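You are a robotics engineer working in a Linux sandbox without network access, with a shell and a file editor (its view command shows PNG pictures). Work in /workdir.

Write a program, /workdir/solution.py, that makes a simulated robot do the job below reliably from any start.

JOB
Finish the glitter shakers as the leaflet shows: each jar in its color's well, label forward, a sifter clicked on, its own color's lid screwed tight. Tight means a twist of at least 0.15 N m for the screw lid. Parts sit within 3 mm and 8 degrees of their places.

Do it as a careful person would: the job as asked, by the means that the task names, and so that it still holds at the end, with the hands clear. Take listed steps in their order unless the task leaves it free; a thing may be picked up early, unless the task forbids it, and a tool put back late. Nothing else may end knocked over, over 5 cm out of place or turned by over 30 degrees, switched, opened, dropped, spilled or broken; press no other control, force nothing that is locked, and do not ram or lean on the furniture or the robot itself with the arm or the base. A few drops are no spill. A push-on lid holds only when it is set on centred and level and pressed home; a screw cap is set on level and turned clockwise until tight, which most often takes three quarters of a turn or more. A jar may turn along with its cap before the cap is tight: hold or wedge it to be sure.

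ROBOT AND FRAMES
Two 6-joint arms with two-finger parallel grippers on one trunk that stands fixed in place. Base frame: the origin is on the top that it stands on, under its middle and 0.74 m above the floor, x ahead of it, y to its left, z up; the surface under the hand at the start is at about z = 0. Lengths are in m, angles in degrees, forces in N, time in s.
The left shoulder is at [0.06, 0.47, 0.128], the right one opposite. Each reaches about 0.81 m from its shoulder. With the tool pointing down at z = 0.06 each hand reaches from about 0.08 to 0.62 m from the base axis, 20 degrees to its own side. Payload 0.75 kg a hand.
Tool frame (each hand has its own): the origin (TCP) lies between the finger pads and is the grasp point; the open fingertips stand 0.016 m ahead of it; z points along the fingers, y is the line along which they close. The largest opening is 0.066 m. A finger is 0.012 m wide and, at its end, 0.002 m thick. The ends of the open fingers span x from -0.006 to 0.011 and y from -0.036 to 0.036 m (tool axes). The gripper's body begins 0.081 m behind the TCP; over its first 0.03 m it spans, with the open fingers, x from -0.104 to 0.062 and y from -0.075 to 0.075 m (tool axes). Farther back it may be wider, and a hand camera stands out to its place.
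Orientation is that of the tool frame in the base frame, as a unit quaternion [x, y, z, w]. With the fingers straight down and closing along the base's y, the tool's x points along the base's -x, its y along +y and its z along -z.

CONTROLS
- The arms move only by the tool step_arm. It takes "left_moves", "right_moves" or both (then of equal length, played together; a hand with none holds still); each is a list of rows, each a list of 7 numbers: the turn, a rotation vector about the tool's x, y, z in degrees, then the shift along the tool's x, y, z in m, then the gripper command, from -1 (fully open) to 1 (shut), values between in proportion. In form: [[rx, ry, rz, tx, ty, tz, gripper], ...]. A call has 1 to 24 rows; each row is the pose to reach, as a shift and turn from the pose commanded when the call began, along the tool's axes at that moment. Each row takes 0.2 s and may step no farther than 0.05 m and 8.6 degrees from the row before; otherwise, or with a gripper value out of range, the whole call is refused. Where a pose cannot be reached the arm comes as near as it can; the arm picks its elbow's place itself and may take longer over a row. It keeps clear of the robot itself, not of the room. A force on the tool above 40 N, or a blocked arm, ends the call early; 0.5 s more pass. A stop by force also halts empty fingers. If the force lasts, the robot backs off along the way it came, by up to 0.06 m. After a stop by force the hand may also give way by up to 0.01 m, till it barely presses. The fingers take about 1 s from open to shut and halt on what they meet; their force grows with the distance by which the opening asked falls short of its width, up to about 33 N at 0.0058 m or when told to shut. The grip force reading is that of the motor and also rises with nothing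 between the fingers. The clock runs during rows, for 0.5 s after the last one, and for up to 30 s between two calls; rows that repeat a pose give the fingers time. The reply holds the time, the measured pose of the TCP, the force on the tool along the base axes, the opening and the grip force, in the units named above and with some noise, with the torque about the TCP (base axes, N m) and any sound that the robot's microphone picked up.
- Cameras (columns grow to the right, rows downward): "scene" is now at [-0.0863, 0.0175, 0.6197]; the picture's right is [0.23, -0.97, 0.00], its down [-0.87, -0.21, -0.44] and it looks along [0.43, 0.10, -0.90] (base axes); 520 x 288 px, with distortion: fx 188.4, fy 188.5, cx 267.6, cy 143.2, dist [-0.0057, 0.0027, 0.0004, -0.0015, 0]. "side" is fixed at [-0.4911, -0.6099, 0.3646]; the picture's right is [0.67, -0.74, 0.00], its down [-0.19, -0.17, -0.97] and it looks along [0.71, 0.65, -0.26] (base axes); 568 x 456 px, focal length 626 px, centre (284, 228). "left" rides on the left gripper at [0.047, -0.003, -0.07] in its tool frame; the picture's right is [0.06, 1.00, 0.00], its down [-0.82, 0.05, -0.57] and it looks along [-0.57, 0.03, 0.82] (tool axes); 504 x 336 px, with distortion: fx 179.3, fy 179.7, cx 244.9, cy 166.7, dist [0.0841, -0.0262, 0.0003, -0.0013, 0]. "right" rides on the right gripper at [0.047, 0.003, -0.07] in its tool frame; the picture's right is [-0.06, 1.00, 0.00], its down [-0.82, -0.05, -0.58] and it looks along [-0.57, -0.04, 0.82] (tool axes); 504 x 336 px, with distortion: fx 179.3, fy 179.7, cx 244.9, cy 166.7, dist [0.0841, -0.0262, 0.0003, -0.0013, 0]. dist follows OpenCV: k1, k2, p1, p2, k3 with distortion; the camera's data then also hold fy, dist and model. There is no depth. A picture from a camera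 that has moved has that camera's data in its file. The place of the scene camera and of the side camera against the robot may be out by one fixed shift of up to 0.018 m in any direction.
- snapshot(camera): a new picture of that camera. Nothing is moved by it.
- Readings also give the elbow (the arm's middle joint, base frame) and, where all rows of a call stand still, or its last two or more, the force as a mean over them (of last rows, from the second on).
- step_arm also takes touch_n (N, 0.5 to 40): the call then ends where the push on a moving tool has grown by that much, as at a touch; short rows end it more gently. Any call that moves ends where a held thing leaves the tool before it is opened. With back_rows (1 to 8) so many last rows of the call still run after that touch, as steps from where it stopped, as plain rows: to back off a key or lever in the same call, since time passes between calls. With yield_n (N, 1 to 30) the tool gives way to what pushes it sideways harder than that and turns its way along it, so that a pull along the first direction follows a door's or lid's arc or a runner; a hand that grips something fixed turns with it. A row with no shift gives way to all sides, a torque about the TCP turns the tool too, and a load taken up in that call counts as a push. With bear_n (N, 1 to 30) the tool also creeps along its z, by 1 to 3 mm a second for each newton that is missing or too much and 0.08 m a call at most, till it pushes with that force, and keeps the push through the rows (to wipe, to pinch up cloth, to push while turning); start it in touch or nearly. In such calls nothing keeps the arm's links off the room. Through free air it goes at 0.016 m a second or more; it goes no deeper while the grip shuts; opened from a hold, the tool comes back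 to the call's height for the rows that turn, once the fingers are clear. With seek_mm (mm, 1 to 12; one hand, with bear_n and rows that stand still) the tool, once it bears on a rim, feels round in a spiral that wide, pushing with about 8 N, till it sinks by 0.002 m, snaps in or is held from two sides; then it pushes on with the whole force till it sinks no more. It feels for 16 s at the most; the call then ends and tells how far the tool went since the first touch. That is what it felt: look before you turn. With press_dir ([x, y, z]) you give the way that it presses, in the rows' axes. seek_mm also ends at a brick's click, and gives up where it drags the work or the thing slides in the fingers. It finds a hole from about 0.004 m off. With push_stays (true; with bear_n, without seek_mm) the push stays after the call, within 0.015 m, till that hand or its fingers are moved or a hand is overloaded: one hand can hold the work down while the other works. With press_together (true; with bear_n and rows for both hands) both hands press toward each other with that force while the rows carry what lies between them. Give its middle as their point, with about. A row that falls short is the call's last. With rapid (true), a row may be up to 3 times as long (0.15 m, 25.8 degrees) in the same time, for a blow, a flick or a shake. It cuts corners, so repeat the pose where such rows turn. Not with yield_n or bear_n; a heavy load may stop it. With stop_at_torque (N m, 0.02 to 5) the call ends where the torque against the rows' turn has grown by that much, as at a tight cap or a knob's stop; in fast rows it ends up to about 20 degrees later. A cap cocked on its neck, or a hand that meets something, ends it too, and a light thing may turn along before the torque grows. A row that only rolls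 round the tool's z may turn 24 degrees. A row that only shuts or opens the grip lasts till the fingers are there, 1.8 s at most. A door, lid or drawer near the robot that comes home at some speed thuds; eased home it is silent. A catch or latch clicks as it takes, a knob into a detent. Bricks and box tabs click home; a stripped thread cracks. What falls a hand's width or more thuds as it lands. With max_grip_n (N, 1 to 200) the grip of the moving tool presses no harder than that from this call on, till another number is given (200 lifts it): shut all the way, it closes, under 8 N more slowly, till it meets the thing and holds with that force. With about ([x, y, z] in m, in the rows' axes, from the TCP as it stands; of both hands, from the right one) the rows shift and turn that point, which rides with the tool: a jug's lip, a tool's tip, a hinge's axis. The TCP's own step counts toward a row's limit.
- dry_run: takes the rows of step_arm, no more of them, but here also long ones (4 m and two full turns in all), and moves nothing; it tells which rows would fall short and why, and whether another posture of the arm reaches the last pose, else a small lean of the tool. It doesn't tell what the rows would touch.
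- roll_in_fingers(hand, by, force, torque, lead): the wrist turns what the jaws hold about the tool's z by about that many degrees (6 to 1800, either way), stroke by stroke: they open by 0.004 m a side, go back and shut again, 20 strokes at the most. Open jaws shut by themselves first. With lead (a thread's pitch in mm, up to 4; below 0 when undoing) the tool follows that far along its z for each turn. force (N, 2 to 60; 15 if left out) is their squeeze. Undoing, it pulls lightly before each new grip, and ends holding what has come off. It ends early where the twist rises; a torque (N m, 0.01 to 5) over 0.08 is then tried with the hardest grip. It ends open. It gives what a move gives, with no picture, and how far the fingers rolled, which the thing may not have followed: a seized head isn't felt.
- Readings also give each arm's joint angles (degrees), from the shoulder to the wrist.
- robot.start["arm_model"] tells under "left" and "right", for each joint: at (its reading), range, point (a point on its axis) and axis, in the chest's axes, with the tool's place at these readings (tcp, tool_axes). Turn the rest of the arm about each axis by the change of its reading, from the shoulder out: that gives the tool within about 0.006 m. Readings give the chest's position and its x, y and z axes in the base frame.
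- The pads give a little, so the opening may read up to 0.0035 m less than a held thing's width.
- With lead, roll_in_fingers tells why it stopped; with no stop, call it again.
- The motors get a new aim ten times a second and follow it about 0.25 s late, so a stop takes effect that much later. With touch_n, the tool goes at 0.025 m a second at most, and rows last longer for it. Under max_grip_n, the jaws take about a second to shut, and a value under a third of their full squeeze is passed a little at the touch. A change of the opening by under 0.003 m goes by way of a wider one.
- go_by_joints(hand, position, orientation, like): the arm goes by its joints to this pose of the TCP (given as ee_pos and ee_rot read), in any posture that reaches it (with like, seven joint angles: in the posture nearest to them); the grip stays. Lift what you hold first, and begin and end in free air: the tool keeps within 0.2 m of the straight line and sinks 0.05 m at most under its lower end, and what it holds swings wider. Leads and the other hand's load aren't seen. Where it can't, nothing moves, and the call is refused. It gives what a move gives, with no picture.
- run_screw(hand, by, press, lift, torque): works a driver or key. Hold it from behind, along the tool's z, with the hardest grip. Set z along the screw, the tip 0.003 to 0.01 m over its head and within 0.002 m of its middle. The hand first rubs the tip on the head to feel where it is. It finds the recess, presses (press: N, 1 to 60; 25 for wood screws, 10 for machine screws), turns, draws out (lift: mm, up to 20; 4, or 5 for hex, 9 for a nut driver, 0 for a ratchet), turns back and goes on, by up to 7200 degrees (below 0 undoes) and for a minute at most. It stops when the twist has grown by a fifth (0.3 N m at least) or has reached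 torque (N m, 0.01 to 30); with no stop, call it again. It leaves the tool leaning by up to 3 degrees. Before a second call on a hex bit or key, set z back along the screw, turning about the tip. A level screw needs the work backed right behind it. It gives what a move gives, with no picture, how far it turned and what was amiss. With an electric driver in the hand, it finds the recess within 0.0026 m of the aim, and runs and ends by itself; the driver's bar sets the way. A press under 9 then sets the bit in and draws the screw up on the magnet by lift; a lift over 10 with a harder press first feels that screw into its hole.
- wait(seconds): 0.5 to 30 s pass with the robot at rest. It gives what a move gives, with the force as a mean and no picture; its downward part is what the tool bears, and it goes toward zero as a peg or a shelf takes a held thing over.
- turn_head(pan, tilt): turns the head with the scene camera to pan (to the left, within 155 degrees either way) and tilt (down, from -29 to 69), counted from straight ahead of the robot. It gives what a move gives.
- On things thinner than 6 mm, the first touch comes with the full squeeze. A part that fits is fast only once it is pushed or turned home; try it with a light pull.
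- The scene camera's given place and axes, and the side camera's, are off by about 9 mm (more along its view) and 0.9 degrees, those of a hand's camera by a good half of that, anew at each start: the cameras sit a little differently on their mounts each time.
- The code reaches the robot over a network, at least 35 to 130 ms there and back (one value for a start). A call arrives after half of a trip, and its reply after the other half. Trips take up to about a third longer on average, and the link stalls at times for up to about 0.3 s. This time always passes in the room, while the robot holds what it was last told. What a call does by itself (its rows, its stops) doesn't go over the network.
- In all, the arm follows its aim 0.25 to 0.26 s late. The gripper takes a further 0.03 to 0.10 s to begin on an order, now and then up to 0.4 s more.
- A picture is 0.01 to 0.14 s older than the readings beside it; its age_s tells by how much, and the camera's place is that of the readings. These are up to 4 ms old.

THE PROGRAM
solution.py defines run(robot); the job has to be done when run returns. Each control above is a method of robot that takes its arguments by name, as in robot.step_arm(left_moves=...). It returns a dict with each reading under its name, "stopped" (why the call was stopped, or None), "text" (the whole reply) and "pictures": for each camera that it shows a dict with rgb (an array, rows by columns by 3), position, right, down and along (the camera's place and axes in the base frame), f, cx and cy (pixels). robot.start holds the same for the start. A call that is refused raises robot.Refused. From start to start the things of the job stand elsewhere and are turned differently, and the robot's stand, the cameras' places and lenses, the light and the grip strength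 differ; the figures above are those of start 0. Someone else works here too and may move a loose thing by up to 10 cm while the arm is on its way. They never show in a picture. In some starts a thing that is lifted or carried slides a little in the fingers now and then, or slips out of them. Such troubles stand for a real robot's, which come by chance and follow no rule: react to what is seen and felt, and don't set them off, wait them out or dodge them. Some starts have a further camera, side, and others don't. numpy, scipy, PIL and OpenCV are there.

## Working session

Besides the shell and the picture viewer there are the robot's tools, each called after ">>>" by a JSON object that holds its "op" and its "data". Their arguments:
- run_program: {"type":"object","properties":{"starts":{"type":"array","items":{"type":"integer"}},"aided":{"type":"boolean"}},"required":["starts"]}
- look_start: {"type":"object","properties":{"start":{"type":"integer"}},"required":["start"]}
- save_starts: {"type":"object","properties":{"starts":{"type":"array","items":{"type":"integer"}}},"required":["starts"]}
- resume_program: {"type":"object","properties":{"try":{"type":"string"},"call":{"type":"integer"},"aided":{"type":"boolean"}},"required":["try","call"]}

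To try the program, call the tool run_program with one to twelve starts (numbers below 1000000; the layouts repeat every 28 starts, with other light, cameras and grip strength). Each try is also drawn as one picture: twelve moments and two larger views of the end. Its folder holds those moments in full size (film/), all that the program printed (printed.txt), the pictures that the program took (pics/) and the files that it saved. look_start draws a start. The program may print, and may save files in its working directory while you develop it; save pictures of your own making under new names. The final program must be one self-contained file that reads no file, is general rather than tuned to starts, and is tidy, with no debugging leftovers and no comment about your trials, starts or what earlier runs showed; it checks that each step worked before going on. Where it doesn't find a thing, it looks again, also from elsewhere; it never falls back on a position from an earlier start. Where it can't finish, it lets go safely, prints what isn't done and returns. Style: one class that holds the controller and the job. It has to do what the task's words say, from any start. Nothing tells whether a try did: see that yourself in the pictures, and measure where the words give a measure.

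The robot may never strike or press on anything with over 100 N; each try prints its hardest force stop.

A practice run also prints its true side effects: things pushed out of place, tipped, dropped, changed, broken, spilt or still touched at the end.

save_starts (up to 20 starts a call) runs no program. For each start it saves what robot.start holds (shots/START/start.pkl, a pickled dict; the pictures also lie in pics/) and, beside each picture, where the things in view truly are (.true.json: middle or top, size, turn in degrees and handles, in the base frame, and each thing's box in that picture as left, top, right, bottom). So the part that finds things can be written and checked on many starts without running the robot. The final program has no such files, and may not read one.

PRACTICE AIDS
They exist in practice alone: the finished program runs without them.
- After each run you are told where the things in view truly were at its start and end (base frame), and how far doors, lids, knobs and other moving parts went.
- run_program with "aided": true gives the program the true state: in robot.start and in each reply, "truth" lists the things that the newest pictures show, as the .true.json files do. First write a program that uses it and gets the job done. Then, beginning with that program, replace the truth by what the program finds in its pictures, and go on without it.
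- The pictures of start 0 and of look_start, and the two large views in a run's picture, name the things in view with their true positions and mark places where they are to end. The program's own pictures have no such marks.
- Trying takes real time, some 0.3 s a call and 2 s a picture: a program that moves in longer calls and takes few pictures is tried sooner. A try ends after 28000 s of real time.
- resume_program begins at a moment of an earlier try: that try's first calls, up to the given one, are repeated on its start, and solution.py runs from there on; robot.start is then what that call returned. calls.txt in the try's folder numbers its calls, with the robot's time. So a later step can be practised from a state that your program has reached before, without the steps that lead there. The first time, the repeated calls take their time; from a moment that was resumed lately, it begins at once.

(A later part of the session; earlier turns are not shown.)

```bash
cd /workdir; cat parts/p3_find.py parts/p4_core.py
```

```text
# ---------------------------------------------------------------------------------------------
# Finding things. A picture is laid flat on a level grid, where outlines keep their size.


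def level_grid(low, high, step):
    x, y = np.meshgrid(np.arange(low[0], high[0], step), np.arange(low[1], high[1], step), indexing="ij")
    return np.stack([x, y, np.zeros_like(x)], -1)


def laid_flat(view, points, screens=()):
    """The directions of the picture's edges at a level grid of points, and which of these it shows."""
    pixels = project(view, points)
    image = sample(view.smooth, pixels)
    seen = in_picture(view, pixels).astype(np.uint8)
    coarse = ~hidden(view.place, points[2::4, 2::4], screens)
    seen &= cv2.resize(coarse.astype(np.uint8), seen.shape[::-1], interpolation=cv2.INTER_NEAREST)
    return edge_directions(image) * seen[..., None], seen.astype(np.float32)


def level_match(grain, seen, edges, yaw, step):
    """For a level outline centred on each cell: how well the edges follow it, and what share of it shows."""
    points, along = edges[:, :3] @ turn(2, yaw).T, edges[:, 3:] @ turn(2, yaw).T
    half = int(norm(points[:, :2]).max() / step) + 1
    cells = tuple((np.round(points[:, :2] / step).astype(int) + half).T)
    kernel = np.zeros((2 * half + 1, 2 * half + 1, 3), np.float32)
    np.add.at(kernel, cells, np.c_[doubled(along[:, :2] * [1, -1]), np.ones(len(edges))] / len(edges))
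    sums = [cv2.filter2D(layer, -1, kernel[..., k], borderType=cv2.BORDER_CONSTANT)
            for k, layer in enumerate((grain[..., 0], grain[..., 1], seen))]
    return sums[0] + sums[1], sums[2]


def find_level(view, thing, yaws, middle, reach, taken=(), step=0.004):
    """The place within reach of a middle, and the yaw, at which the caddy or a tray fits best, and how well."""
    edges = outline(thing, None) if thing.kind == "caddy" else rectangle(*thing.half, TRAY_RIM / 2, 0.006)
    border = reach + norm(thing.half)
    grid = level_grid(middle - border, middle + border, step)
    grain, seen = laid_flat(view, grid + UP * edges[0, 2])
    grain = cv2.GaussianBlur(grain, (0, 0), 0.8)
    allowed = (np.abs(grid[..., :2] - middle) <= reach).all(-1) & (distance_to(taken, grid) > 0.03)
    merit = np.array([level_match(grain, seen, edges, yaw, step)[0] * allowed for yaw in yaws])
    best = np.unravel_index(merit.argmax(), merit.shape)
    return grid[best[1:]], yaws[best[0]], merit[best]


def plan_of(kind, tip):
    """A part's outline from straight above, round its middle, and the yaws at which that differs."""
    if tip != ON_SIDE:
        return ring(RADIUS[kind], HEIGHT[kind], 72), np.zeros(1)
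    if kind == "jar":
        middle = (JAR_SHOULDER - HEIGHT[kind]) / 2
        return rectangle(JAR_SHOULDER / 2, JAR_HALF, 1.6 * JAR_HALF, 0.002, middle), np.arange(0, 360, 15) * DEG
    return rectangle(HEIGHT[kind] / 2, RADIUS[kind], 1.4 * RADIUS[kind], 0.002), np.arange(0, 360, 20) * DEG


def likely_places(views, grid, kind, tip, screens, count):
    """The cells of a grid over which the views together best show such a part, each with a yaw."""
    edges, yaws = plan_of(kind, tip)
    step, tops = grid[1, 0, 0] - grid[0, 0, 0], grid + UP * (edges[0, 2] + TRAY_FLOOR / 2)
    total, weights = np.zeros((2, len(yaws)) + grid.shape[:2], np.float32)
    for view in views:
        sharp = sharpness(view, tops)
        if sharp.any():
            window = tuple(slice(max(cells.min() - 4, 0), cells.max() + 5) for cells in np.nonzero(sharp))
            grain, seen = laid_flat(view, tops[window], screens)
            for k, yaw in enumerate(yaws):
                match, share = level_match(grain, seen, edges, yaw, step)
                weight = sharp[window] * (share > 0.5)
                total[k][window] += weight * cv2.dilate(match, np.ones((3, 3)))
                weights[k][window] += weight * share
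    merits = total / (weights + 0.15)
    merit, found = cv2.GaussianBlur(merits.max(0), (0, 0), 1), []
    while len(found) < count and merit.max() > 0.25:
        best = np.unravel_index(merit.argmax(), merit.shape)
        found.append((grid[best], yaws[merits[:, best[0], best[1]].argmax()]))
        merit[norm(grid - grid[best]) < 0.016] = 0
    return found


def sharpness(view, points):
    """How much a view counts at these points of the table: 1 from close above, 0 from far or aslant."""
    away = norm(points - view.place)
    size = away / view.focal[0] * np.sqrt(away / np.maximum(view.place[2] - points[..., 2], 0.01))
    return np.clip(0.002 / size, 0, 1) ** 3 * (size < (0.0035 if view.name in HANDS else 0.006))


def find_leaflet(view):
    """The place and yaw of the leaflet, which stands behind the work and faces the robot."""
    edges = outline(Record(kind="leaflet"), None)[::2]
    places = level_grid([0.44, -0.2], [0.74, 0.22], 0.008).reshape(-1, 3)
    yaws = np.arange(-105, -74, 3) * DEG
    merit = np.array([agreement(view, edges, places, turn(2, yaw), 1.5) for yaw in yaws])
    best = np.unravel_index(merit.argmax(), merit.shape)
    return places[best[1]], yaws[best[0]]


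def find_wall(view, screens):
    """The wall at which the table ends, as a solid that stands a little proud of it."""
    edges = line([0, TABLE[0, 1], 0], [0, TABLE[1, 1], 0], 0.01)
    places, yaws = np.outer(np.arange(0.58, 0.82, 0.002), [1, 0, 0]), np.arange(-3, 3.1, 0.5) * DEG
    edges = edges[~hidden(view.place, edges[:, :3] + places.mean(0), screens)]
    merit = np.array([agreement(view, edges, places, turn(2, yaw), 0) for yaw in yaws])
    best = np.unravel_index(merit.argmax(), merit.shape)
    return solid(places[best[1]] + [0.1, 0, 0.4], turn(2, yaws[best[0]]), [0.108, 1, 0.4])


def find_heaps(view, known):
    """Cylinders that cover the large coloured things, such as cloth, which are none of the known ones."""
    step = 0.005
    grid = level_grid(*TABLE, step) + UP * 0.025
    pixels = project(view, grid)
    coloured = norm(tint(sample(view.smooth, pixels)) - view.cast) > 0.25
    coloured &= in_picture(view, pixels) & ~hidden(view.place, grid, known) & (grid[..., 0] > 0)
    depth = step * cv2.distanceTransform(cv2.medianBlur(coloured.astype(np.uint8), 5), cv2.DIST_L2, 5)
    count, blobs = cv2.connectedComponents((depth > 0.015).astype(np.uint8))
    depth *= np.isin(blobs, [k for k in range(1, count) if depth[blobs == k].max() > 0.045])
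    heaps = []
    while len(heaps) < 12 and depth.max() > 0:
        best = np.unravel_index(depth.argmax(), depth.shape)
        heaps.append(cylinder(grid[best] * [1, 1, 0], depth[best] + 0.01, min(0.025 + depth[best], 0.075)))
        depth[norm(grid - grid[best]) < depth[best]] = 0
    return heaps


# ---------------------------------------------------------------------------------------------


class Trouble(Exception):
    """A step didn't work out; spot tells where a new look may help."""

    def __init__(self, reason, spot=None):
        super().__init__(reason)
        self.spot = spot


class Refusal(Trouble):
    """The robot turned a call down, and nothing moved."""


class ShakerJob:
    """The controller of the two arms and the job that they do."""

    def __init__(self, robot):
        self.robot = robot
        self.state = robot.start
        self.sounds = ""
        self.errors = np.zeros(40)
        self.marks, self.sightings, self.things, self.heaps = [], [], [], []
        self.caddy = None
        self.working = None
        self.errand = None
        self.tries = Counter()
        self.searches = 0
        self.leeway = 0.0
        self.arms = {}
        for hand in HANDS:
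            place, axes = self.read_pose(hand)
            camera = make_view(hand, robot.start["pictures"][hand])
            self.arms[hand] = Record(
                mount=(axes.T @ (camera.place - place), axes.T @ camera.axes), aim=None, way=np.zeros(6),
                trim=np.zeros((2, 6)), grip=-1.0, load=None, hold=None, pressed=False, balked=False, fingers_known=False)

    # -- What the robot reads, and what that means in truth ------------------------------------

    def call(self, control, **arguments):
        try:
            reply = getattr(self.robot, control)(**arguments)
        except self.robot.Refused as refusal:
            raise Refusal(f"{control} was refused: {refusal}") from refusal
        if "left_ee_pos" in reply:
            self.state = reply
            self.sounds += "".join(row for row in reply["text"].splitlines() if row.startswith("heard"))
        return reply

    def read_pose(self, hand):
        return np.array(self.state[hand + "_ee_pos"]), Rotation.from_quat(self.state[hand + "_ee_rot"]).as_matrix()

    def read_joints(self, hand):
        place, axes = self.read_pose(hand)
        return inverse(place - SHOULDER[hand], axes)

    def gap(self, hand):
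        return self.state[hand + "_finger_gap"]

    def true_arm(self, hand, joints):
        """As forward, but in the base frame and with the arm's errors allowed for."""
        errors = self.errors[ERRORS_OF[hand]]
        place, axes, points, lines = forward(joints + joint_errors(joints, errors))
        base = SHOULDER[hand] + errors[8:11]
        return place + base, axes, points + base, lines

    def pose(self, hand):
        return self.true_arm(hand, self.read_joints(hand))[:2]

    def load_pose(self, hand):
        (place, axes), hold = self.pose(hand), self.arms[hand].hold
        return place + axes @ hold[0], axes @ hold[1]

    def joints_for(self, hand, place, axes):
        """What the joints read when the tool truly has that pose."""
        errors = self.errors[ERRORS_OF[hand]]
        joints = inverse(place - SHOULDER[hand] - errors[8:11], axes)
        return joints - joint_errors(joints, errors)

    def camera_on(self, hand, place, axes):
        errors, mount = self.errors[ERRORS_OF[hand]], self.arms[hand].mount
        return place + apply(axes, mount[0] + errors[11:14]), axes @ rotation(errors[14:17]) @ mount[1]

    def camera_of(self, name, reading):
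        """A camera's true pose, and how it shifts and turns with each of its errors."""
        if name == "scene":
            errors = self.errors[ERRORS_OF[name]]
            place, axes = reading
            return place + axes @ errors[:3], axes @ rotation(errors[3:]), np.kron(np.eye(2), axes)
        tool_place, tool, points, lines = self.true_arm(name, reading)
        place, axes = self.camera_on(name, tool_place, tool)
        joints = np.vstack([np.cross(lines, place - points).T, lines.T])
        return place, axes, np.c_[joints, joints[:, 1:3] * levers(reading), np.eye(6)[:, :3], np.kron(np.eye(2), tool)]

    # -- The model of the table ----------------------------------------------------------------

    def add_thing(self, kind, place, yaw, tip=UPRIGHT, half=None):
        thing = Record(kind=kind, colour=None, half=half, seat=None, home=False, label=np.zeros(4), inspected=False,
                       spoilt=[], missed=0, turned=0.0, caught=False)
        self.things.append(thing)
        self.set_place(thing, place, yaw, tip)
        return thing

    def set_place(self, thing, place, yaw, tip=UPRIGHT, doubt=0.02):
        """A thing rests somewhere anew: earlier sightings of it go on serving the calibration only."""
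        thing.place, thing.yaw, thing.tip = np.array(place, float), yaw, tip
        thing.mark = len(self.marks)
        level, spin = (0.001, 2.5 * DEG) if thing.kind in KINDS else (0.0002, 0.15 * DEG)
        self.marks.append(Record(guess=np.r_[place, yaw], value=np.r_[place, yaw], tip=tip, spin=spin,
                                 doubt=np.array([doubt, doubt, level, 10 * doubt])))

    def loosen(self, thing, doubt):
        """A thing may have shifted on its level by about that much."""
        self.set_place(thing, [*thing.place[:2], self.marks[thing.mark].guess[2]], thing.yaw, thing.tip, doubt)

    def forget(self, part):
        self.things = [thing for thing in self.things if thing is not part]

    def of_kind(self, *kinds):
        return [thing for thing in self.things if thing.kind in kinds]

    def resting_things(self, but=()):
        left_out = [*but, *(arm.load for arm in self.arms.values())]
        return [thing for thing in self.things if not any(thing is other for other in left_out)]

    def loose_parts(self):
        return [thing for thing in self.resting_things() if thing.kind in KINDS and thing.seat is None]

    def obstacles(self, but=()):
        return [body for thing in self.resting_things(but) for body in solids_of(thing)] + self.heaps + robot_solids()

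    def floor_under(self, spot):
        """The point of the table, a tray or the caddy's top under a spot."""
        spot = spot * [1, 1, 0]
        under = [thing.kind for thing in self.of_kind("tray", "caddy") if distance_to([footprint(thing)], spot) < 0]
        return spot + UP * (CADDY[2] if "caddy" in under else TRAY_FLOOR if under else 0)

    def seated(self, kind, index):
        return next((thing for thing in self.of_kind(kind) if thing.seat == index), None)

    def seat_of(self, kind, index):
        """Where a part's foot is when it is home in or over that well."""
        return self.caddy.place + axes_of(self.caddy) @ well_offset(index) + UP * (WELL_FLOOR + SEAT_HEIGHT[kind])

    # -- Sightings and calibration -------------------------------------------------------------

    def picture(self, name):
        if name in HANDS:
            self.come_to_rest(name)
        view = make_view(name, self.call("snapshot", camera=name)["pictures"][name])
        view.reading = view.place, view.axes
        if name in HANDS:
            view.reading, view.gap = self.read_joints(name), self.gap(name)
        view.screens = [body for hand in HANDS for body in self.arm_solids(hand, hand != name)]
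        self.aim_views([view])
        return view

    def aim_views(self, views):
        """Give views their cameras' poses as they are now known."""
        for view in views:
            view.place, view.axes, _ = self.camera_of(view.name, view.reading)
            if view.name in HANDS:
                view.tool = self.true_arm(view.name, view.reading)[:2]
                mask_fingers(view, view.tool, view.gap, 3 if self.arms[view.name].fingers_known else 14)

    def arm_solids(self, hand, whole):
        """What a hand carries, and the whole arm too if asked."""
        place, axes, points, _ = self.true_arm(hand, self.read_joints(hand))
        bodies = [rod(points[1], points[2], 0.045), rod(points[2], points[4], 0.04),
                  solid(place + axes @ [-0.02, 0, -0.16], axes, [0.085, 0.075, 0.08]),
                  solid(place + axes @ [0, 0, -0.032], axes, [0.022, 0.068, 0.05])] if whole else []
        load = self.arms[hand].load
        return bodies + (part_solids(load.kind, *self.load_pose(hand), 0.001) if load else [])

    def screens(self, view, but=()):
        """What may hide a thing in that view."""
        return self.obstacles([*but, *self.of_kind("tray")]) + view.screens

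    def visible_outline(self, view, thing, but=()):
        """The part of a thing's outline that this view should show, and what share of it that is."""
        axes = axes_of(thing)
        edges = outline(thing, (view.place - thing.place) @ axes)
        points, pixels, _ = drawn(view, edges, thing.place, axes)
        seen = in_picture(view, pixels)
        if seen.any():
            seen &= ~hidden(view.place, points + UP * 0.0005, self.screens(view, [thing, *but]))
        return edges[seen], seen.mean()

    def fit(self, view, thing, reach):
        """A thing's outline fitted within reach of where it is expected, if enough of it is in view."""
        edges, share = self.visible_outline(view, thing)
        if share < (0.4 if thing.kind in KINDS else 0.12) or len(edges) < 14:
            return None
        axes = axes_of(thing)
        tilt = (0.2 if thing.kind in KINDS else 1) * DEG
        return fit_outline(view, edges, best_place(view, edges, thing.place, axes, reach), axes,
                           [0.005, 0.005, 0.0015, tilt, tilt, 6 * DEG])

    def sight(self, view, thing, reach=0.004):
        fit = self.fit(view, thing, reach)
        if fit and fit.share > 0.6:
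            self.keep_sighting(view, thing.mark, fit)

    def sight_all(self, views, things, reach=0.004):
        for view in views:
            for thing in things:
                if view.name == "scene" or sharpness(view, thing.place + UP * 0.02):
                    self.sight(view, thing, reach)
        self.adjust()
        self.aim_views(views)

    def keep_sighting(self, view, mark, fit):
        """Store a fit in its camera's frame, as rows of a least squares problem."""
        values, vectors = np.linalg.eigh(fit.weights + 1e-6 * np.eye(6))
        root = np.sqrt(np.maximum(values, 1e-6))
        rows, aims = (vectors * root).T, vectors.T @ fit.pull / root
        spin = 0.15 * DEG if mark is None else self.marks[mark].spin
        slack = np.r_[[0.0002 + 0.002 * norm(fit.place - view.place)] * 3, 0.15 * DEG, 0.15 * DEG, spin]
        soften = np.linalg.inv(np.linalg.cholesky(np.eye(6) + (rows * slack**2) @ rows.T))
        self.sightings.append(Record(
            name=view.name, reading=view.reading, mark=mark, place=(fit.place - view.place) @ view.axes,
            axes=view.axes.T @ fit.axes, rows=soften @ rows @ np.kron(np.eye(2), view.axes), aims=soften @ aims))

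    def adjust(self, rounds=2):
        """Find the robot's errors and the things' places that agree best with all sightings."""
        doubt = np.concatenate([ARM_DOUBT, ARM_DOUBT, SCENE_DOUBT] + [mark.doubt for mark in self.marks])
        for _ in range(rounds):
            off = np.concatenate([self.errors] + [mark.value - mark.guess for mark in self.marks])
            matrix, pull = np.diag(1 / doubt**2), -off / doubt**2
            cameras = {}
            for seen in self.sightings:
                if id(seen.reading) not in cameras:
                    cameras[id(seen.reading)] = self.camera_of(seen.name, seen.reading)
                columns, slopes, miss = self.sighting_terms(seen, *cameras[id(seen.reading)])
                weight = 1 / (1 + miss @ miss / 25)
                matrix[np.ix_(columns, columns)] += weight * slopes.T @ slopes
                pull[columns] -= weight * slopes.T @ miss
            step = np.linalg.solve(matrix, pull)
            self.errors += step[:40]
            for mark, change in zip(self.marks, step[40:].reshape(-1, 4)):
                mark.value += change
        for thing in self.things:
            value = self.marks[thing.mark].value
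            thing.place, thing.yaw = value[:3].copy(), value[3]

    def sighting_terms(self, seen, eye, camera, effects):
        """The unknowns that a sighting bears on, its slopes against them and its present misfit."""
        columns = np.arange(40)[ERRORS_OF[seen.name]]
        if seen.mark is None:
            place, axes = self.true_arm(seen.name, seen.reading)[:2]
            columns, effects, own = columns[11:], effects[:, 11:], np.zeros((6, 0))
        else:
            mark = self.marks[seen.mark]
            place, axes = mark.value[:3], upright(mark.value[3], mark.tip)
            columns, own = np.r_[columns, 40 + 4 * seen.mark + np.arange(4)], np.eye(6)[:, [0, 1, 2, 5]]
        slopes = np.c_[-np.vstack([effects[:3] + np.cross(effects[3:].T, place - eye).T, effects[3:]]), own]
        twist = cv2.Rodrigues(camera.T @ axes @ seen.axes.T)[0][:, 0]
        miss = seen.rows @ np.r_[(place - eye) @ camera - seen.place, twist] - seen.aims
        return columns, seen.rows @ np.kron(np.eye(2), camera.T) @ slopes, miss

    def sight_fingers(self, hand, views):
        """Tie a hand's camera to its fingertips: they stay dark while the background changes."""
        view = Record(**vars(views[-1]))
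        view.smooth = np.max([other.smooth for other in views], axis=0)
        view.smooth = np.minimum(view.smooth, np.percentile(view.smooth[:100], 10))
        view.clear = np.ones_like(view.clear)
        edges = finger_outline(view.gap)
        fit = fit_outline(view, edges, *view.tool, [0.005] * 3 + [0.7 * DEG] * 3, (16, 12, 8, 5, 3, 2, 1.5, 1.5))
        if fit.share > 0.8:
            self.keep_sighting(view, None, fit)
            self.arms[hand].fingers_known = True

    # -- Driving the arms ----------------------------------------------------------------------

    def lag(self, hand, joints, way):
        """How far a joint's aim has to lead it when it last moved that way: sag and friction."""
        shoulder, elbow = levers(joints)
        sag = np.array([0, -0.05 - 1.25 * shoulder, -0.45 * elbow, 0, 0, 0])
        friction = np.array([0.16, 0.28 + 0.65 * shoulder, 0.36, 0.12, 0.15, 0.15])
        back, forth = self.arms[hand].trim
        return (sag + friction * way) * DEG + back * (1 - way) / 2 + forth * (1 + way) / 2

    def lead(self, hand, joints, aim, wanted):
        """Where the joints will be and what to aim them at, on the way to the wanted angles."""
        arm = self.arms[hand]
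        turns_back = (wanted - joints) * arm.way < 0
        moves = np.abs(wanted - joints) > np.where(turns_back, [0.05, 0.12, 0.08, 0.12, 0.12, 0.4], 0.04) * DEG
        arm.way = np.where(moves, np.sign(wanted - joints), arm.way)
        return np.where(moves, wanted, joints), np.where(moves, wanted + self.lag(hand, wanted, arm.way), aim)

    def command(self, hand, aim, control, /, **arguments):
        """A call that leaves an arm with that aim, unless it is stopped; the load has to stay in hand."""
        arm = self.arms[hand]
        reply = self.call(control, **arguments)
        arm.aim = None if reply["stopped"] or "out of reach" in reply["text"] else aim
        if arm.load and self.gap(hand) < GRIPPED[arm.load.kind] / 2:
            raise Trouble(f"the {arm.load.kind} slipped out of the fingers")
        if reply["stopped"] and "stop_at_torque" not in arguments:
            raise Trouble(f"the {hand} arm was stopped: {reply['stopped']}")
        return reply

    def come_to_rest(self, hand):
        """An arm creeps on after a move, which would blur what its readings and pictures tell."""
        for _ in range(6):
            before = self.read_pose(hand)[0]
            self.command(hand, self.arms[hand].aim, "wait", seconds=0.5)
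            if norm(self.read_pose(hand)[0] - before) < 0.0004:
                break

    def send(self, hand, aim):
        """Give the joints a new aim nearby: directly, which is exact, or else by rows."""
        place, axes = forward(aim)[:2]
        try:
            self.command(hand, aim, "go_by_joints", hand=hand, position=(place + SHOULDER[hand]).tolist(),
                         orientation=Rotation.from_matrix(axes).as_quat().tolist(), like=self.state[hand + "_joint angles"])
        except Refusal:
            self.step_through(hand, [aim])

    def step_through(self, hand, goals):
        """Take the joints' aim through these goals, by rows no longer than they may be."""
        arm = self.arms[hand]
        aims = [self.read_joints(hand) if arm.aim is None else arm.aim]
        for goal in goals:
            (here, frame), (there, turned) = forward(aims[-1])[:2], forward(goal)[:2]
            parts = int(max(norm(there - here) / 0.047, norm(rotation_vector(frame.T @ turned)) / (8.1 * DEG))) + 1
            aims += list(np.linspace(aims[-1], goal, parts + 1)[1:])
        for first in range(0, len(aims) - 1, 24):
            if first and arm.aim is None:
                raise Trouble(f"the {hand} arm fell short on its way")
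            batch = np.array(aims[first:first + 25])
            places, frames = forward(batch)[:2]
            rows = np.c_[rotation_vector(frames[0].T @ frames) / DEG, (places - places[0]) @ frames[0], np.full(len(batch), arm.grip)]
            self.command(hand, batch[-1], "step_arm", **{hand + "_moves": rows[1:].tolist()})

    def relax(self, hand):
        """Aim an arm at where it is, so that it neither presses nor creeps."""
        joints = self.read_joints(hand)
        self.arms[hand].way = np.zeros(6)
        self.send(hand, joints + self.lag(hand, joints, 0))

    def reach(self, hand, place, axes, free=True):
        """A short, exact move. In free air, the joints' lag is learnt from it."""
        arm = self.arms[hand]
        if arm.aim is None:
            self.relax(hand)
        start = self.read_joints(hand)
        wanted, aim = self.lead(hand, start, arm.aim, self.joints_for(hand, place, axes))
        self.send(hand, aim)
        if free:
            self.come_to_rest(hand)
        miss = wanted - self.read_joints(hand)
        if free and np.abs(miss).max() < 1.2 * DEG:
            arm.trim += 0.7 * miss * (wanted != start) * (arm.way == np.array([[-1], [1]]))
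            arm.trim = np.clip(arm.trim, -0.6 * DEG, 0.6 * DEG)

    def settle(self, hand, place, axes, point=np.zeros(3), within=0.0006):
        """Nudge the tool until a point that rides with it is that close to its goal; height counts for less."""
        for _ in range(5):
            here, frame = self.pose(hand)
            if norm((place + axes @ point - here - frame @ point) * [1, 1, 0.4]) < within:
                break
            self.reach(hand, place, axes)

    def drive(self, hand, places, axes):
        """Take the tool through these poses, about one a row."""
        arm = self.arms[hand]
        if arm.aim is None:
            self.relax(hand)
        joints, aims = self.read_joints(hand), [arm.aim]
        for wanted in self.joints_for(hand, places, axes):
            joints, aim = self.lead(hand, joints, aims[-1], wanted)
            aims.append(aim)
        self.step_through(hand, aims[1:])

    def glide(self, hand, place, axes, step=0.035):
        self.drive(hand, *route(self.pose(hand), (place, axes), SHOULDER[hand], step))

    def rise(self, hand, height):
        """Lift the hand straight up, as far as it reaches."""
        place, axes = self.pose(hand)
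        self.glide(hand, *self.raised(hand, place, axes, place[2] + height), 0.015)

    def set_gap(self, hand, gap):
        arm = self.arms[hand]
        arm.grip = float(np.clip(1 - 2 * gap / OPEN, -1, 1))
        self.command(hand, arm.aim, "step_arm", **{hand + "_moves": [[0.0] * 6 + [arm.grip]]})
```

```bash
cd /workdir; cat parts/p5_survey.py parts/p6_plan.py
```

```text
    # -- Finding the things --------------------------------------------------------------------

    def survey(self):
        """Look the table over, calibrate the robot on the furniture, and find the parts."""
        for hand in HANDS:
            self.glide(hand, *station(hand, *PARKED, 0.25))
        views = [self.find_furniture()]
        for hand in HANDS:
            sweep = self.sweep(hand, 0.22)
            self.calibrate(hand, sweep)
            views += sweep
        self.aim_views(views)
        self.face_caddy(views)
        self.set_place(self.of_kind("leaflet")[0], *find_leaflet(views[0]))
        self.sight_all(views, self.things, 0.008)
        self.heaps = [find_wall(views[0], self.screens(views[0]))]
        self.heaps += find_heaps(views[0], self.screens(views[0]) + [footprint(tray) for tray in self.of_kind("tray")])
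        self.find_parts(views, TABLE, [UPRIGHT])

    def overview(self, pan=0, tilt=62):
        self.use(None)
        self.call("turn_head", pan=pan, tilt=tilt)
        return self.picture("scene")

    def sweep(self, hand, height, aside=0):
        poses = [station(hand, inward + aside, *rest, height) for inward, *rest in SWEEP]
        return [self.view_from(hand, pose) for pose in poses if self.clearance(hand, *pose, OPEN) > 0.01]

    def view_from(self, hand, pose):
        self.travel(hand, *pose)
        return self.picture(hand)

    def find_furniture(self):
        """Find the caddy, the trays and the leaflet with the head's camera; gives the view that shows them."""
        for pan, tilt in ((0, 62), (15, 55), (-15, 55), (0, 48)):
            view, self.things = self.overview(pan, tilt), []
            for kind, half in (("caddy", CADDY[:2]), ("tray", TRAYS[0]), ("tray", TRAYS[1])):
                place, yaw, merit = find_level(view, Record(kind=kind, half=half), np.arange(-180, 0, 3) * DEG,
                                               TABLE.mean(0), (TABLE[1] - TABLE[0]) / 2, map(footprint, self.things))
                if merit > 0.4:
                    self.add_thing(kind, place, yaw, half=half)
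            if len(self.things) == 3:
                break
        if not self.of_kind("caddy"):
            raise Trouble("the caddy is nowhere to be seen")
        self.caddy = self.of_kind("caddy")[0]
        self.sight_all([view], self.things)
        self.add_thing("leaflet", *find_leaflet(view))
        return view

    def best_views(self, views, things):
        pairs = [(view, thing) for view in views for thing in things]
        return sorted(pairs, key=lambda pair: -self.visible_outline(*pair)[1] * sharpness(pair[0], pair[1].place))

    def fit_afar(self, view, thing, reach, turns):
        """As fit, for the caddy or a tray that may lie far from where it is expected."""
        found = Record(**vars(thing))
        found.place, found.yaw, _ = find_level(view, thing, thing.yaw + turns * DEG, thing.place[:2], reach)
        edges, share = self.visible_outline(view, found, [thing, *self.of_kind(*KINDS)])
        if share < 0.3:
            return None
        fit = fit_outline(view, edges, found.place, axes_of(found), [0.01] * 3 + [3 * DEG] * 3, (8, 6, 4, 3, 2, 1.5, 1.5))
        return fit if fit.share > 0.7 else None

    def calibrate(self, hand, views):
        """Find an arm's errors from how the furniture and its own fingers lie in its views."""
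        found = 0
        for view, thing in self.best_views(views, self.of_kind("caddy", "tray"))[:10]:
            self.aim_views([view])
            fit = self.fit_afar(view, thing, 0.03 if found else 0.07, np.arange(-12, 13, 2))
            if fit:
                self.keep_sighting(view, thing.mark, fit)
                self.adjust(4)
                found += 1
        self.aim_views(views)
        self.sight_fingers(hand, views)
        self.adjust()

    def side_tint(self, view, thing, axes, middle, half_width, half_height):
        """How much a view counts for a patch that faces along -y of these axes, and the patch's tint."""
        x, z = np.meshgrid(np.linspace(-half_width, half_width, 11), np.linspace(-half_height, half_height, 7))
        points = thing.place + (middle + np.stack([x, 0 * x, z], -1).reshape(-1, 3)) @ axes.T
        ray, pixels = points.mean(0) - view.place, project(view, points)
        facing = ray @ axes[:, 1] / norm(ray)
        seen = in_picture(view, pixels) & (facing > 0.17)
        if seen.mean() > 0.7:
            seen &= ~hidden(view.place, points, self.screens(view, [thing]))
        if seen.mean() < 0.7:
            return 0, np.zeros(2)
        size = norm(ray) / view.focal[0] / np.sqrt(facing)
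        return np.clip((0.0042 - size) / 0.0015, 0, 1), np.median(tint(sample(view.smooth, pixels[seen])), 0)

    def face_caddy(self, views):
        """Turn the caddy's frame so that its -y side is the one with stickers, which are bluer than wood."""
        evidence = 0
        for view in views:
            for sign, axes in ((1, axes_of(self.caddy)), (-1, turn(2, self.caddy.yaw + np.pi))):
                for index in (1, 2, 3):
                    middle = well_offset(index) + [0, -CADDY[1], CADDY[2] / 2]
                    weight, colour = self.side_tint(view, self.caddy, axes, middle, 0.012, 0.006)
                    evidence += sign * weight * (0.25 - (colour - view.cast) @ [1, -1])
        if evidence < -0.3:
            self.set_place(self.caddy, self.caddy.place, self.caddy.yaw + np.pi)

    def print_contrast(self, view, jar, axes):
        """How much darker than the gaps between them the lines of a label are on a jar's -y side."""
        x, z = np.broadcast_arrays(np.linspace(-0.009, 0.009, 19), np.add.outer(PRINT_HEIGHTS, np.arange(-5, 6) / 2000)[..., None])
        points = jar.place + np.stack([x, 0 * x - JAR_HALF, z], -1) @ axes.T
        level = np.log(sample(view.smooth, project(view, points)).mean((2, 3)) + 12)
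        darker = (level[:-2:2] + level[2::2]) / 2 - level[1::2]
        return np.minimum(darker[0], darker[1] + darker[2]).max()

    def read_label(self, view, jar):
        """Add what a view says on which side of a jar bears the label. On white, only print proves it."""
        way = np.array(LABEL_TINT[jar.colour])
        for side in range(4):
            axes = turn(2, jar.yaw + side * np.pi / 2)
            upper, label = self.side_tint(view, jar, axes, [0, -JAR_HALF, 0.05], 0.011, 0.007)
            lower, plain = self.side_tint(view, jar, axes, [0, -JAR_HALF, 0.0175], 0.011, 0.0065)
            evidence = np.clip((label - plain) @ way / (way @ way) - 0.45, -0.45, 0.45)
            if jar.colour == "white":
                evidence = min(evidence, 20 * max(self.print_contrast(view, jar, axes) - 0.015, 0))
            jar.label[side] += min(upper, lower) * evidence

    def label_turn(self, jar):
        """How far round from a jar's -y side its label is, or None while that is in doubt."""
        second, best = np.sort(jar.label)[-2:]
        return jar.label.argmax() * np.pi / 2 if best - second > 0.35 and best > -0.2 else None

    def examine(self, views, part, but=()):
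        """Move a part to where it fits the views best nearby, and note how well it fits and is seen."""
        weights = [sharpness(view, middle_of(part)) for view in views]
        views = [(view, weight) for view, weight in zip(views, weights) if weight > 0.3 * np.sort(weights)[-4:].mean()]
        coarse = np.arange(-10, 11, 10) if part.tip == ON_SIDE else np.arange(-45, 45, 9) if part.kind == "jar" else [0]
        for step, turns in ((0.002, coarse), (0.0007, [-4, 0, 4] if len(coarse) > 1 else [0])):
            shifts, fits = step * level_grid([-2, -2], [3, 3], 1).reshape(-1, 3), []
            for yaw in part.yaw + np.array(turns) * DEG:
                trial = resting(part.kind, part.tip, self.floor_under(middle_of(part)), yaw)
                total, weights = np.zeros(len(shifts)), 0
                for view, weight in views:
                    edges, share = self.visible_outline(view, trial, but)
                    if share > 0.35:
                        total += weight * share * agreement(view, edges, trial.place + shifts, axes_of(trial), 0)
                        weights += weight * share
                fits.append((total.max() / (weights + 0.15), weights, trial.place + shifts[total.argmax()], yaw))
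            merit, part.seen, part.place, part.yaw = max(fits, key=lambda fit: fit[0])
        part.merit = merit / LEAST_MERIT[part.kind]
        return part

    def colour_costs(self, views, part):
        """How far a part's tint is from that of each colour."""
        middle = part.place + UP * HEIGHT[part.kind] if part.tip == UPRIGHT else middle_of(part)
        points = middle + level_grid([-0.009] * 2, [0.01] * 2, 0.003).reshape(-1, 3)
        total, weights = np.zeros(2), 1e-6
        for view in views:
            pixels = project(view, points)
            if in_picture(view, pixels).all() and not hidden(view.place, points, self.screens(view, [part])).any():
                colours = sample(view.smooth, pixels)
                weight = sharpness(view, middle) * (0.1 if np.median(colours.max(1)) > 250 else 1)
                total, weights = total + weight * (np.median(tint(colours), 0) - view.cast), weights + weight
        return norm(total / weights - [TINT[colour] for colour in COLOURS]) ** 2

    def room_for(self, part):
        solids = self.obstacles(self.of_kind("tray"))
        return distance_to(solids, middle_of(part)) > (0.003 if part.tip == ON_SIDE else 0.012)

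    def find_parts(self, views, region, tips):
        """Add the missing parts that these views show in a region of the table."""
        grid, screens = level_grid(*region, 0.002), self.obstacles(self.of_kind("tray"))
        missing = {kind: 4 - len(self.of_kind(kind)) for kind in KINDS}
        trials = [resting(kind, tip, spot, yaw) for kind in KINDS for tip in tips if missing[kind]
                  for spot, yaw in likely_places(views, grid, kind, tip, screens, 2 * missing[kind] + 3)]
        trials = [self.examine(views, trial) for trial in trials if self.room_for(trial)]
        found = []
        for trial in sorted(trials, key=lambda trial: -trial.merit):
            if trial.merit > 1 and len(self.of_kind(trial.kind)) < 4 and self.room_for(trial):
                found.append(self.add_thing(trial.kind, trial.place, trial.yaw, trial.tip))
        self.sight_all(views, found)
        for kind in ("jar", "lid"):
            parts = [part for part in found if part.kind == kind]
            free = [k for k, colour in enumerate(COLOURS) if all(part.colour != colour for part in self.of_kind(kind))]
            costs = np.array([self.colour_costs(views, part)[free] for part in parts]).reshape(len(parts), len(free))
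            for row, column in zip(*linear_sum_assignment(costs)):
                parts[row].colour = COLOURS[free[column]]
        for jar in self.of_kind("jar"):
            if jar.tip == UPRIGHT and any(jar is part for part in found):
                for view in views:
                    self.read_label(view, jar)

    # -- Planning ------------------------------------------------------------------------------

    def within_reach(self, hand, places, axes):
        joints = self.joints_for(hand, places, axes)
        return ((joints > JOINT_LOW) & (joints < JOINT_HIGH)).all(-1)

    def clearance(self, hand, places, axes, gap, but=(), load=None):
        """The room left round the hand, its forearm and a load (kind, hold) at each pose; -1 if out of reach."""
        balls = own = hand_balls(gap)
        if load:
            carried, (place, frame) = part_balls(load[0]), load[1]
            balls = np.vstack([balls, np.c_[carried[:, :3] @ frame.T + place, carried[:, 3]]])
        points = places[..., None, :] + balls[:, :3] @ transposed(axes)
        room = (distance_to(near(self.obstacles(but), points, 0.07), points) - balls[:, 3]).min(-1)
        bulk = balls[:, 2] < -0.04
        room = np.minimum(room, (points[..., bulk, 2] - balls[bulk, 3]).min(-1))
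        place, tool, joints, _ = forward(self.joints_for(hand, places, axes))
        points = place[..., None, :] + own[:, :3] @ transposed(tool)
        guard = near([cylinder(-SHOULDER[hand] * UP, *BASE_GUARD)], points, 0.08)
        room = np.minimum(room, (distance_to(guard, points) - own[:, 3] - np.minimum(own[:, 3] / 2, 0.009)).min(-1) + self.leeway)
        forearm = SHOULDER[hand] + np.array([[0.2, 0.8], [0.4, 0.6], [0.6, 0.4]]) @ joints[..., [2, 4], :]
        room = np.minimum(room, distance_to(robot_solids()[:2], forearm).min(-1) - 0.04)
        return np.where(self.within_reach(hand, places, axes), np.minimum(room, 0.025), -1)

    def column(self, hand, places, axes, rises, gap, but, load=None):
        """The least room on the way straight up from each of these poses."""
        ways = places[..., None, :] + np.array(rises)[:, None] * UP
        return self.clearance(hand, ways, np.repeat(axes[..., None, :, :], len(rises), -3), gap, but, load).min(-1)

    def comfort(self, hand, places, axes):
        """A small bonus for poses with the wrist near its middle and the arm neither folded nor stretched."""
        joints = self.joints_for(hand, places, axes)
        radius = norm((places - SHOULDER[hand])[..., :2])
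        return (-0.001 * ((joints[..., [3, 5]] / np.pi) ** 2) @ [8, 1]
                - 0.02 * np.maximum(np.abs(radius - 0.36) - 0.14, 0))

    def raised(self, hand, place, axes, height, radius=1.0):
        """That pose, at least that high, and drawn in to a radius round the shoulder and into reach."""
        out = (place - SHOULDER[hand]) * [1, 1, 0]
        radii = np.maximum(min(norm(out), radius), 0.2 if height > place[2] + 0.08 else 0) - np.arange(70) * 0.004
        places = SHOULDER[hand] * [1, 1, 0] + out / norm(out) * radii[:, None] + UP * max(place[2], height)
        return places[np.argmax(self.within_reach(hand, places, axes))], axes

    def find_way(self, hand, start, goal):
        """Of a few ways over the things, the lowest that leaves room; by how much it falls short; its least room."""
        arm, best = self.arms[hand], None
        for radius in (1.0, 0.42, 0.3):
            for height in (0, 0.07, 0.1, 0.13, 0.16, 0.2, 0.24, 0.3):
                stops = [start, self.raised(hand, *start, height), self.raised(hand, *start, height, radius),
                         self.raised(hand, *goal, height, radius), self.raised(hand, *goal, height), goal]
                legs = [route(a, b, SHOULDER[hand], 0.012) for a, b in zip(stops, stops[1:])]
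                places, axes = (np.vstack([start[k][None]] + [leg[k] for leg in legs]) for k in (0, 1))
                room = self.clearance(hand, places, axes, self.gap(hand), load=arm.load and (arm.load.kind, arm.hold))
                if arm.load:
                    middles = places + apply(axes, arm.hold[0] + arm.hold[1][:, 2] * HEIGHT[arm.load.kind] / 2)
                    room = np.minimum(room, middles[:, 2] - max(HEIGHT[arm.load.kind], WIDTH[arm.load.kind]) / 2 + 0.01)
                swept = np.cumsum(np.r_[0, norm(np.diff(places[:, :2], axis=0)) + 0.05 * norm(np.diff(axes[..., 0], axis=0))])
                needed = np.minimum(room[0] + 0.25 * swept, room[-1] + 0.25 * (swept[-1] - swept))
                lack = (np.minimum(needed - 0.002, 0.022) - room).max()
                if best is None or lack < best[1]:
                    best = stops, lack, room.min()
                if lack <= 0:
                    return best
        return best

    def travel(self, hand, place, axes):
        """Take the tool to a pose by a way that keeps it and its load clear of everything."""
        self.use(hand)
        stops, lack, room = self.find_way(hand, self.pose(hand), (place, axes))
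        if lack > 0.003 and room < 0.004:
            raise Trouble(f"the {hand} hand finds no clear way")
        places, frames = [], []
        for a, b in zip(stops, stops[1:]):
            if norm(a[0] - b[0]) + norm(a[1] - b[1]).max() > 1e-4:
                leg = route(a, b, SHOULDER[hand], 0.035)
                places += [*leg[0], b[0]]
                frames += [*leg[1], b[1]]
        if places:
            self.drive(hand, np.array(places[:-1]), np.array(frames[:-1]))

    def use(self, hand):
        """Make a hand, or none, the working one; the other swings out to its own side."""
        if self.working not in (None, hand):
            self.travel(self.working, *station(self.working, *PARKED, 0.25))
        self.working = hand

    def grip_pose(self, grip, part):
        return tool_for(grip.hold, part.place, upright(part.yaw + grip.turn, part.tip))

    def grip_room(self, hand, part, places, axes, gap):
        """The room that the fingers have on their way down to a part and while they shut."""
        return np.minimum(self.column(hand, places, axes, [0, 0.01, 0.025, HOVER[part.kind]], gap, [part]),
                          self.clearance(hand, places, axes, WIDTH[part.kind], [part]))

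    def grips(self, hand, part, pitches):
        """The ways in which a hand can take a part, best first. Pitches count from the part's own axis."""
        count = 1 if part.tip == ON_SIDE else 4 if part.kind == "jar" else 24
        turns, found = np.arange(count) * 2 * np.pi / count, []
        for pitch, facing, height in product(pitches, (0, np.pi) if count == 1 else (0,), GRIP_HEIGHTS[part.kind]):
            level = height + 0.005 * abs(np.sin(pitch * DEG))
            hold = hold_for(part.kind, downward(facing, pitch * DEG), level if abs(pitch) < 90 else HEIGHT[part.kind] - level)
            places, axes = tool_for(hold, part.place, upright(part.yaw + turns, part.tip))
            if not self.within_reach(hand, places, axes).any():
                continue
            merit = self.comfort(hand, places, axes) - 0.0001 * abs(pitch) - 1.2 * (height - GRIP_HEIGHTS[part.kind][0])
            for closing, spoilt in part.spoilt:
                merit -= 0.008 * (axes[:, :, 1] @ closing) ** 8 * (1 if spoilt == height else 0.3)
            for spare in (0.018, 0.008):
                room = self.grip_room(hand, part, places, axes, WIDTH[part.kind] + spare)
                found += [Record(hand=hand, hold=hold, height=height, turn=turns[k], gap=WIDTH[part.kind] + spare,
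                                 merit=merit[k] + min(room[k], 0.008) + 0.3 * spare) for k in np.flatnonzero(room > 0.0005)]
        return sorted(found, key=lambda grip: -grip.merit)

    def fitting(self, hand, part, hold, index, yaws):
        """The best of these yaws for a part so held to be put home at that well, and its merit (below 0 if none)."""
        places, axes = tool_for(hold, self.seat_of(part.kind, index), upright(yaws))
        stack = [part] + [thing for thing in self.things if thing.seat == index]
        rim = WELL_DEPTH if part.kind == "jar" else HEIGHT[part.kind] * 0.85
        room = self.column(hand, places, axes, [0, rim, rim + 0.008], WIDTH[part.kind] + 0.009, stack)
        ease = sum(self.within_reach(hand, places + shift, axes) for shift in (apply(axes, PEEK[part.kind]), UP * 0.05))
        merit = np.where(room > 0.001, 0.01 + 0.005 * ease + np.minimum(room, 0.012) + self.comfort(hand, places, axes), -1)
        return yaws[merit.argmax()], merit.max()

    def home_yaws(self, part, turn=0.0):
        """The yaws at which a part, its frame turned by that much, may be put home."""
        if part.kind != "jar":
            return np.arange(24) * np.pi / 12
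        return np.array([self.caddy.yaw - (self.label_turn(part) or 0) + turn])

    def direct_grip(self, part, index):
        """The best grip with which one hand can both take a part and put it home, if there is one."""
        best = None
        for hand in HANDS:
            for grip in self.grips(hand, part, [0])[:8 if part.kind == "jar" else 1]:
                merit = self.fitting(hand, part, grip.hold, index, self.home_yaws(part, grip.turn))[1]
                grip.merit += merit
                if merit > 0 and (best is None or grip.merit > best.merit):
                    best = grip
        return best

    def stopover(self, hand, part, hold, index):
        """The part as it could be stood on a free spot: a quarter turn more upright, or in reach of its well."""
        tip = max(part.tip - 1, UPRIGHT)
        plain = hold_for(part.kind, downward(0), GRIP_HEIGHTS[part.kind][0])
        yaws = self.caddy.yaw + np.arange(24) * np.pi / 12
        takers = [taker for taker in HANDS if self.fitting(taker, part, plain, index, yaws[::6])[1] > 0]
        spots = level_grid([0.06, -0.45], [0.5, 0.45], 0.015).reshape(-1, 3)
        free = distance_to(self.obstacles([part]) + [footprint(tray) for tray in self.of_kind("tray")], spots + UP * 0.005)
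        strain = {name: np.maximum(np.abs(norm((spots - SHOULDER[name])[:, :2]) - 0.37) - 0.12, 0) for name in HANDS}
        merit = np.minimum(free, 0.07) - 0.05 * norm(spots - part.place) - 0.5 * strain[hand]
        if part.tip == UPRIGHT and takers:
            merit -= 0.5 * np.min([strain[taker] for taker in takers], axis=0)
        for spot in spots[np.argsort(-np.where(free > 0.035, merit, -9))[:60]]:
            frames = upright(yaws, tip)
            feet = spot + UP * (WIDTH if tip == ON_SIDE else HEIGHT)[part.kind] / 2 - frames[..., 2] * HEIGHT[part.kind] / 2
            places, axes = tool_for(hold, feet, frames)
            room = self.column(hand, places, axes, [0, 0.02, 0.05], WIDTH[part.kind] + 0.012, [part], (part.kind, hold))
            best = np.argmax(np.minimum(room, 0.015) + self.comfort(hand, places, axes))
            stood = Record(**{**vars(part), "place": feet[best], "yaw": yaws[best], "tip": tip, "spoilt": []})
            if room[best] > 0.003 and (part.tip != UPRIGHT or self.onward_grip(part, stood, index)):
                return stood
        return None

    def onward_grip(self, part, stood, index):
        """A direct grip for a part once it stands elsewhere."""
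        things, self.things = self.things, [stood if thing is part else thing for thing in self.things]
        grip, self.things = self.direct_grip(stood, index), things
        return grip

    def stopover_grip(self, part, index):
        """The best grip with which a part can be taken to a stopover, if there is one."""
        grips = [grip for hand in HANDS for grip in self.grips(hand, part, PITCHES[part.tip])[:4]]
        grips.sort(key=lambda grip: -grip.merit)
        return next((grip for grip in grips if self.stopover(grip.hand, part, grip.hold, index)), None)
```

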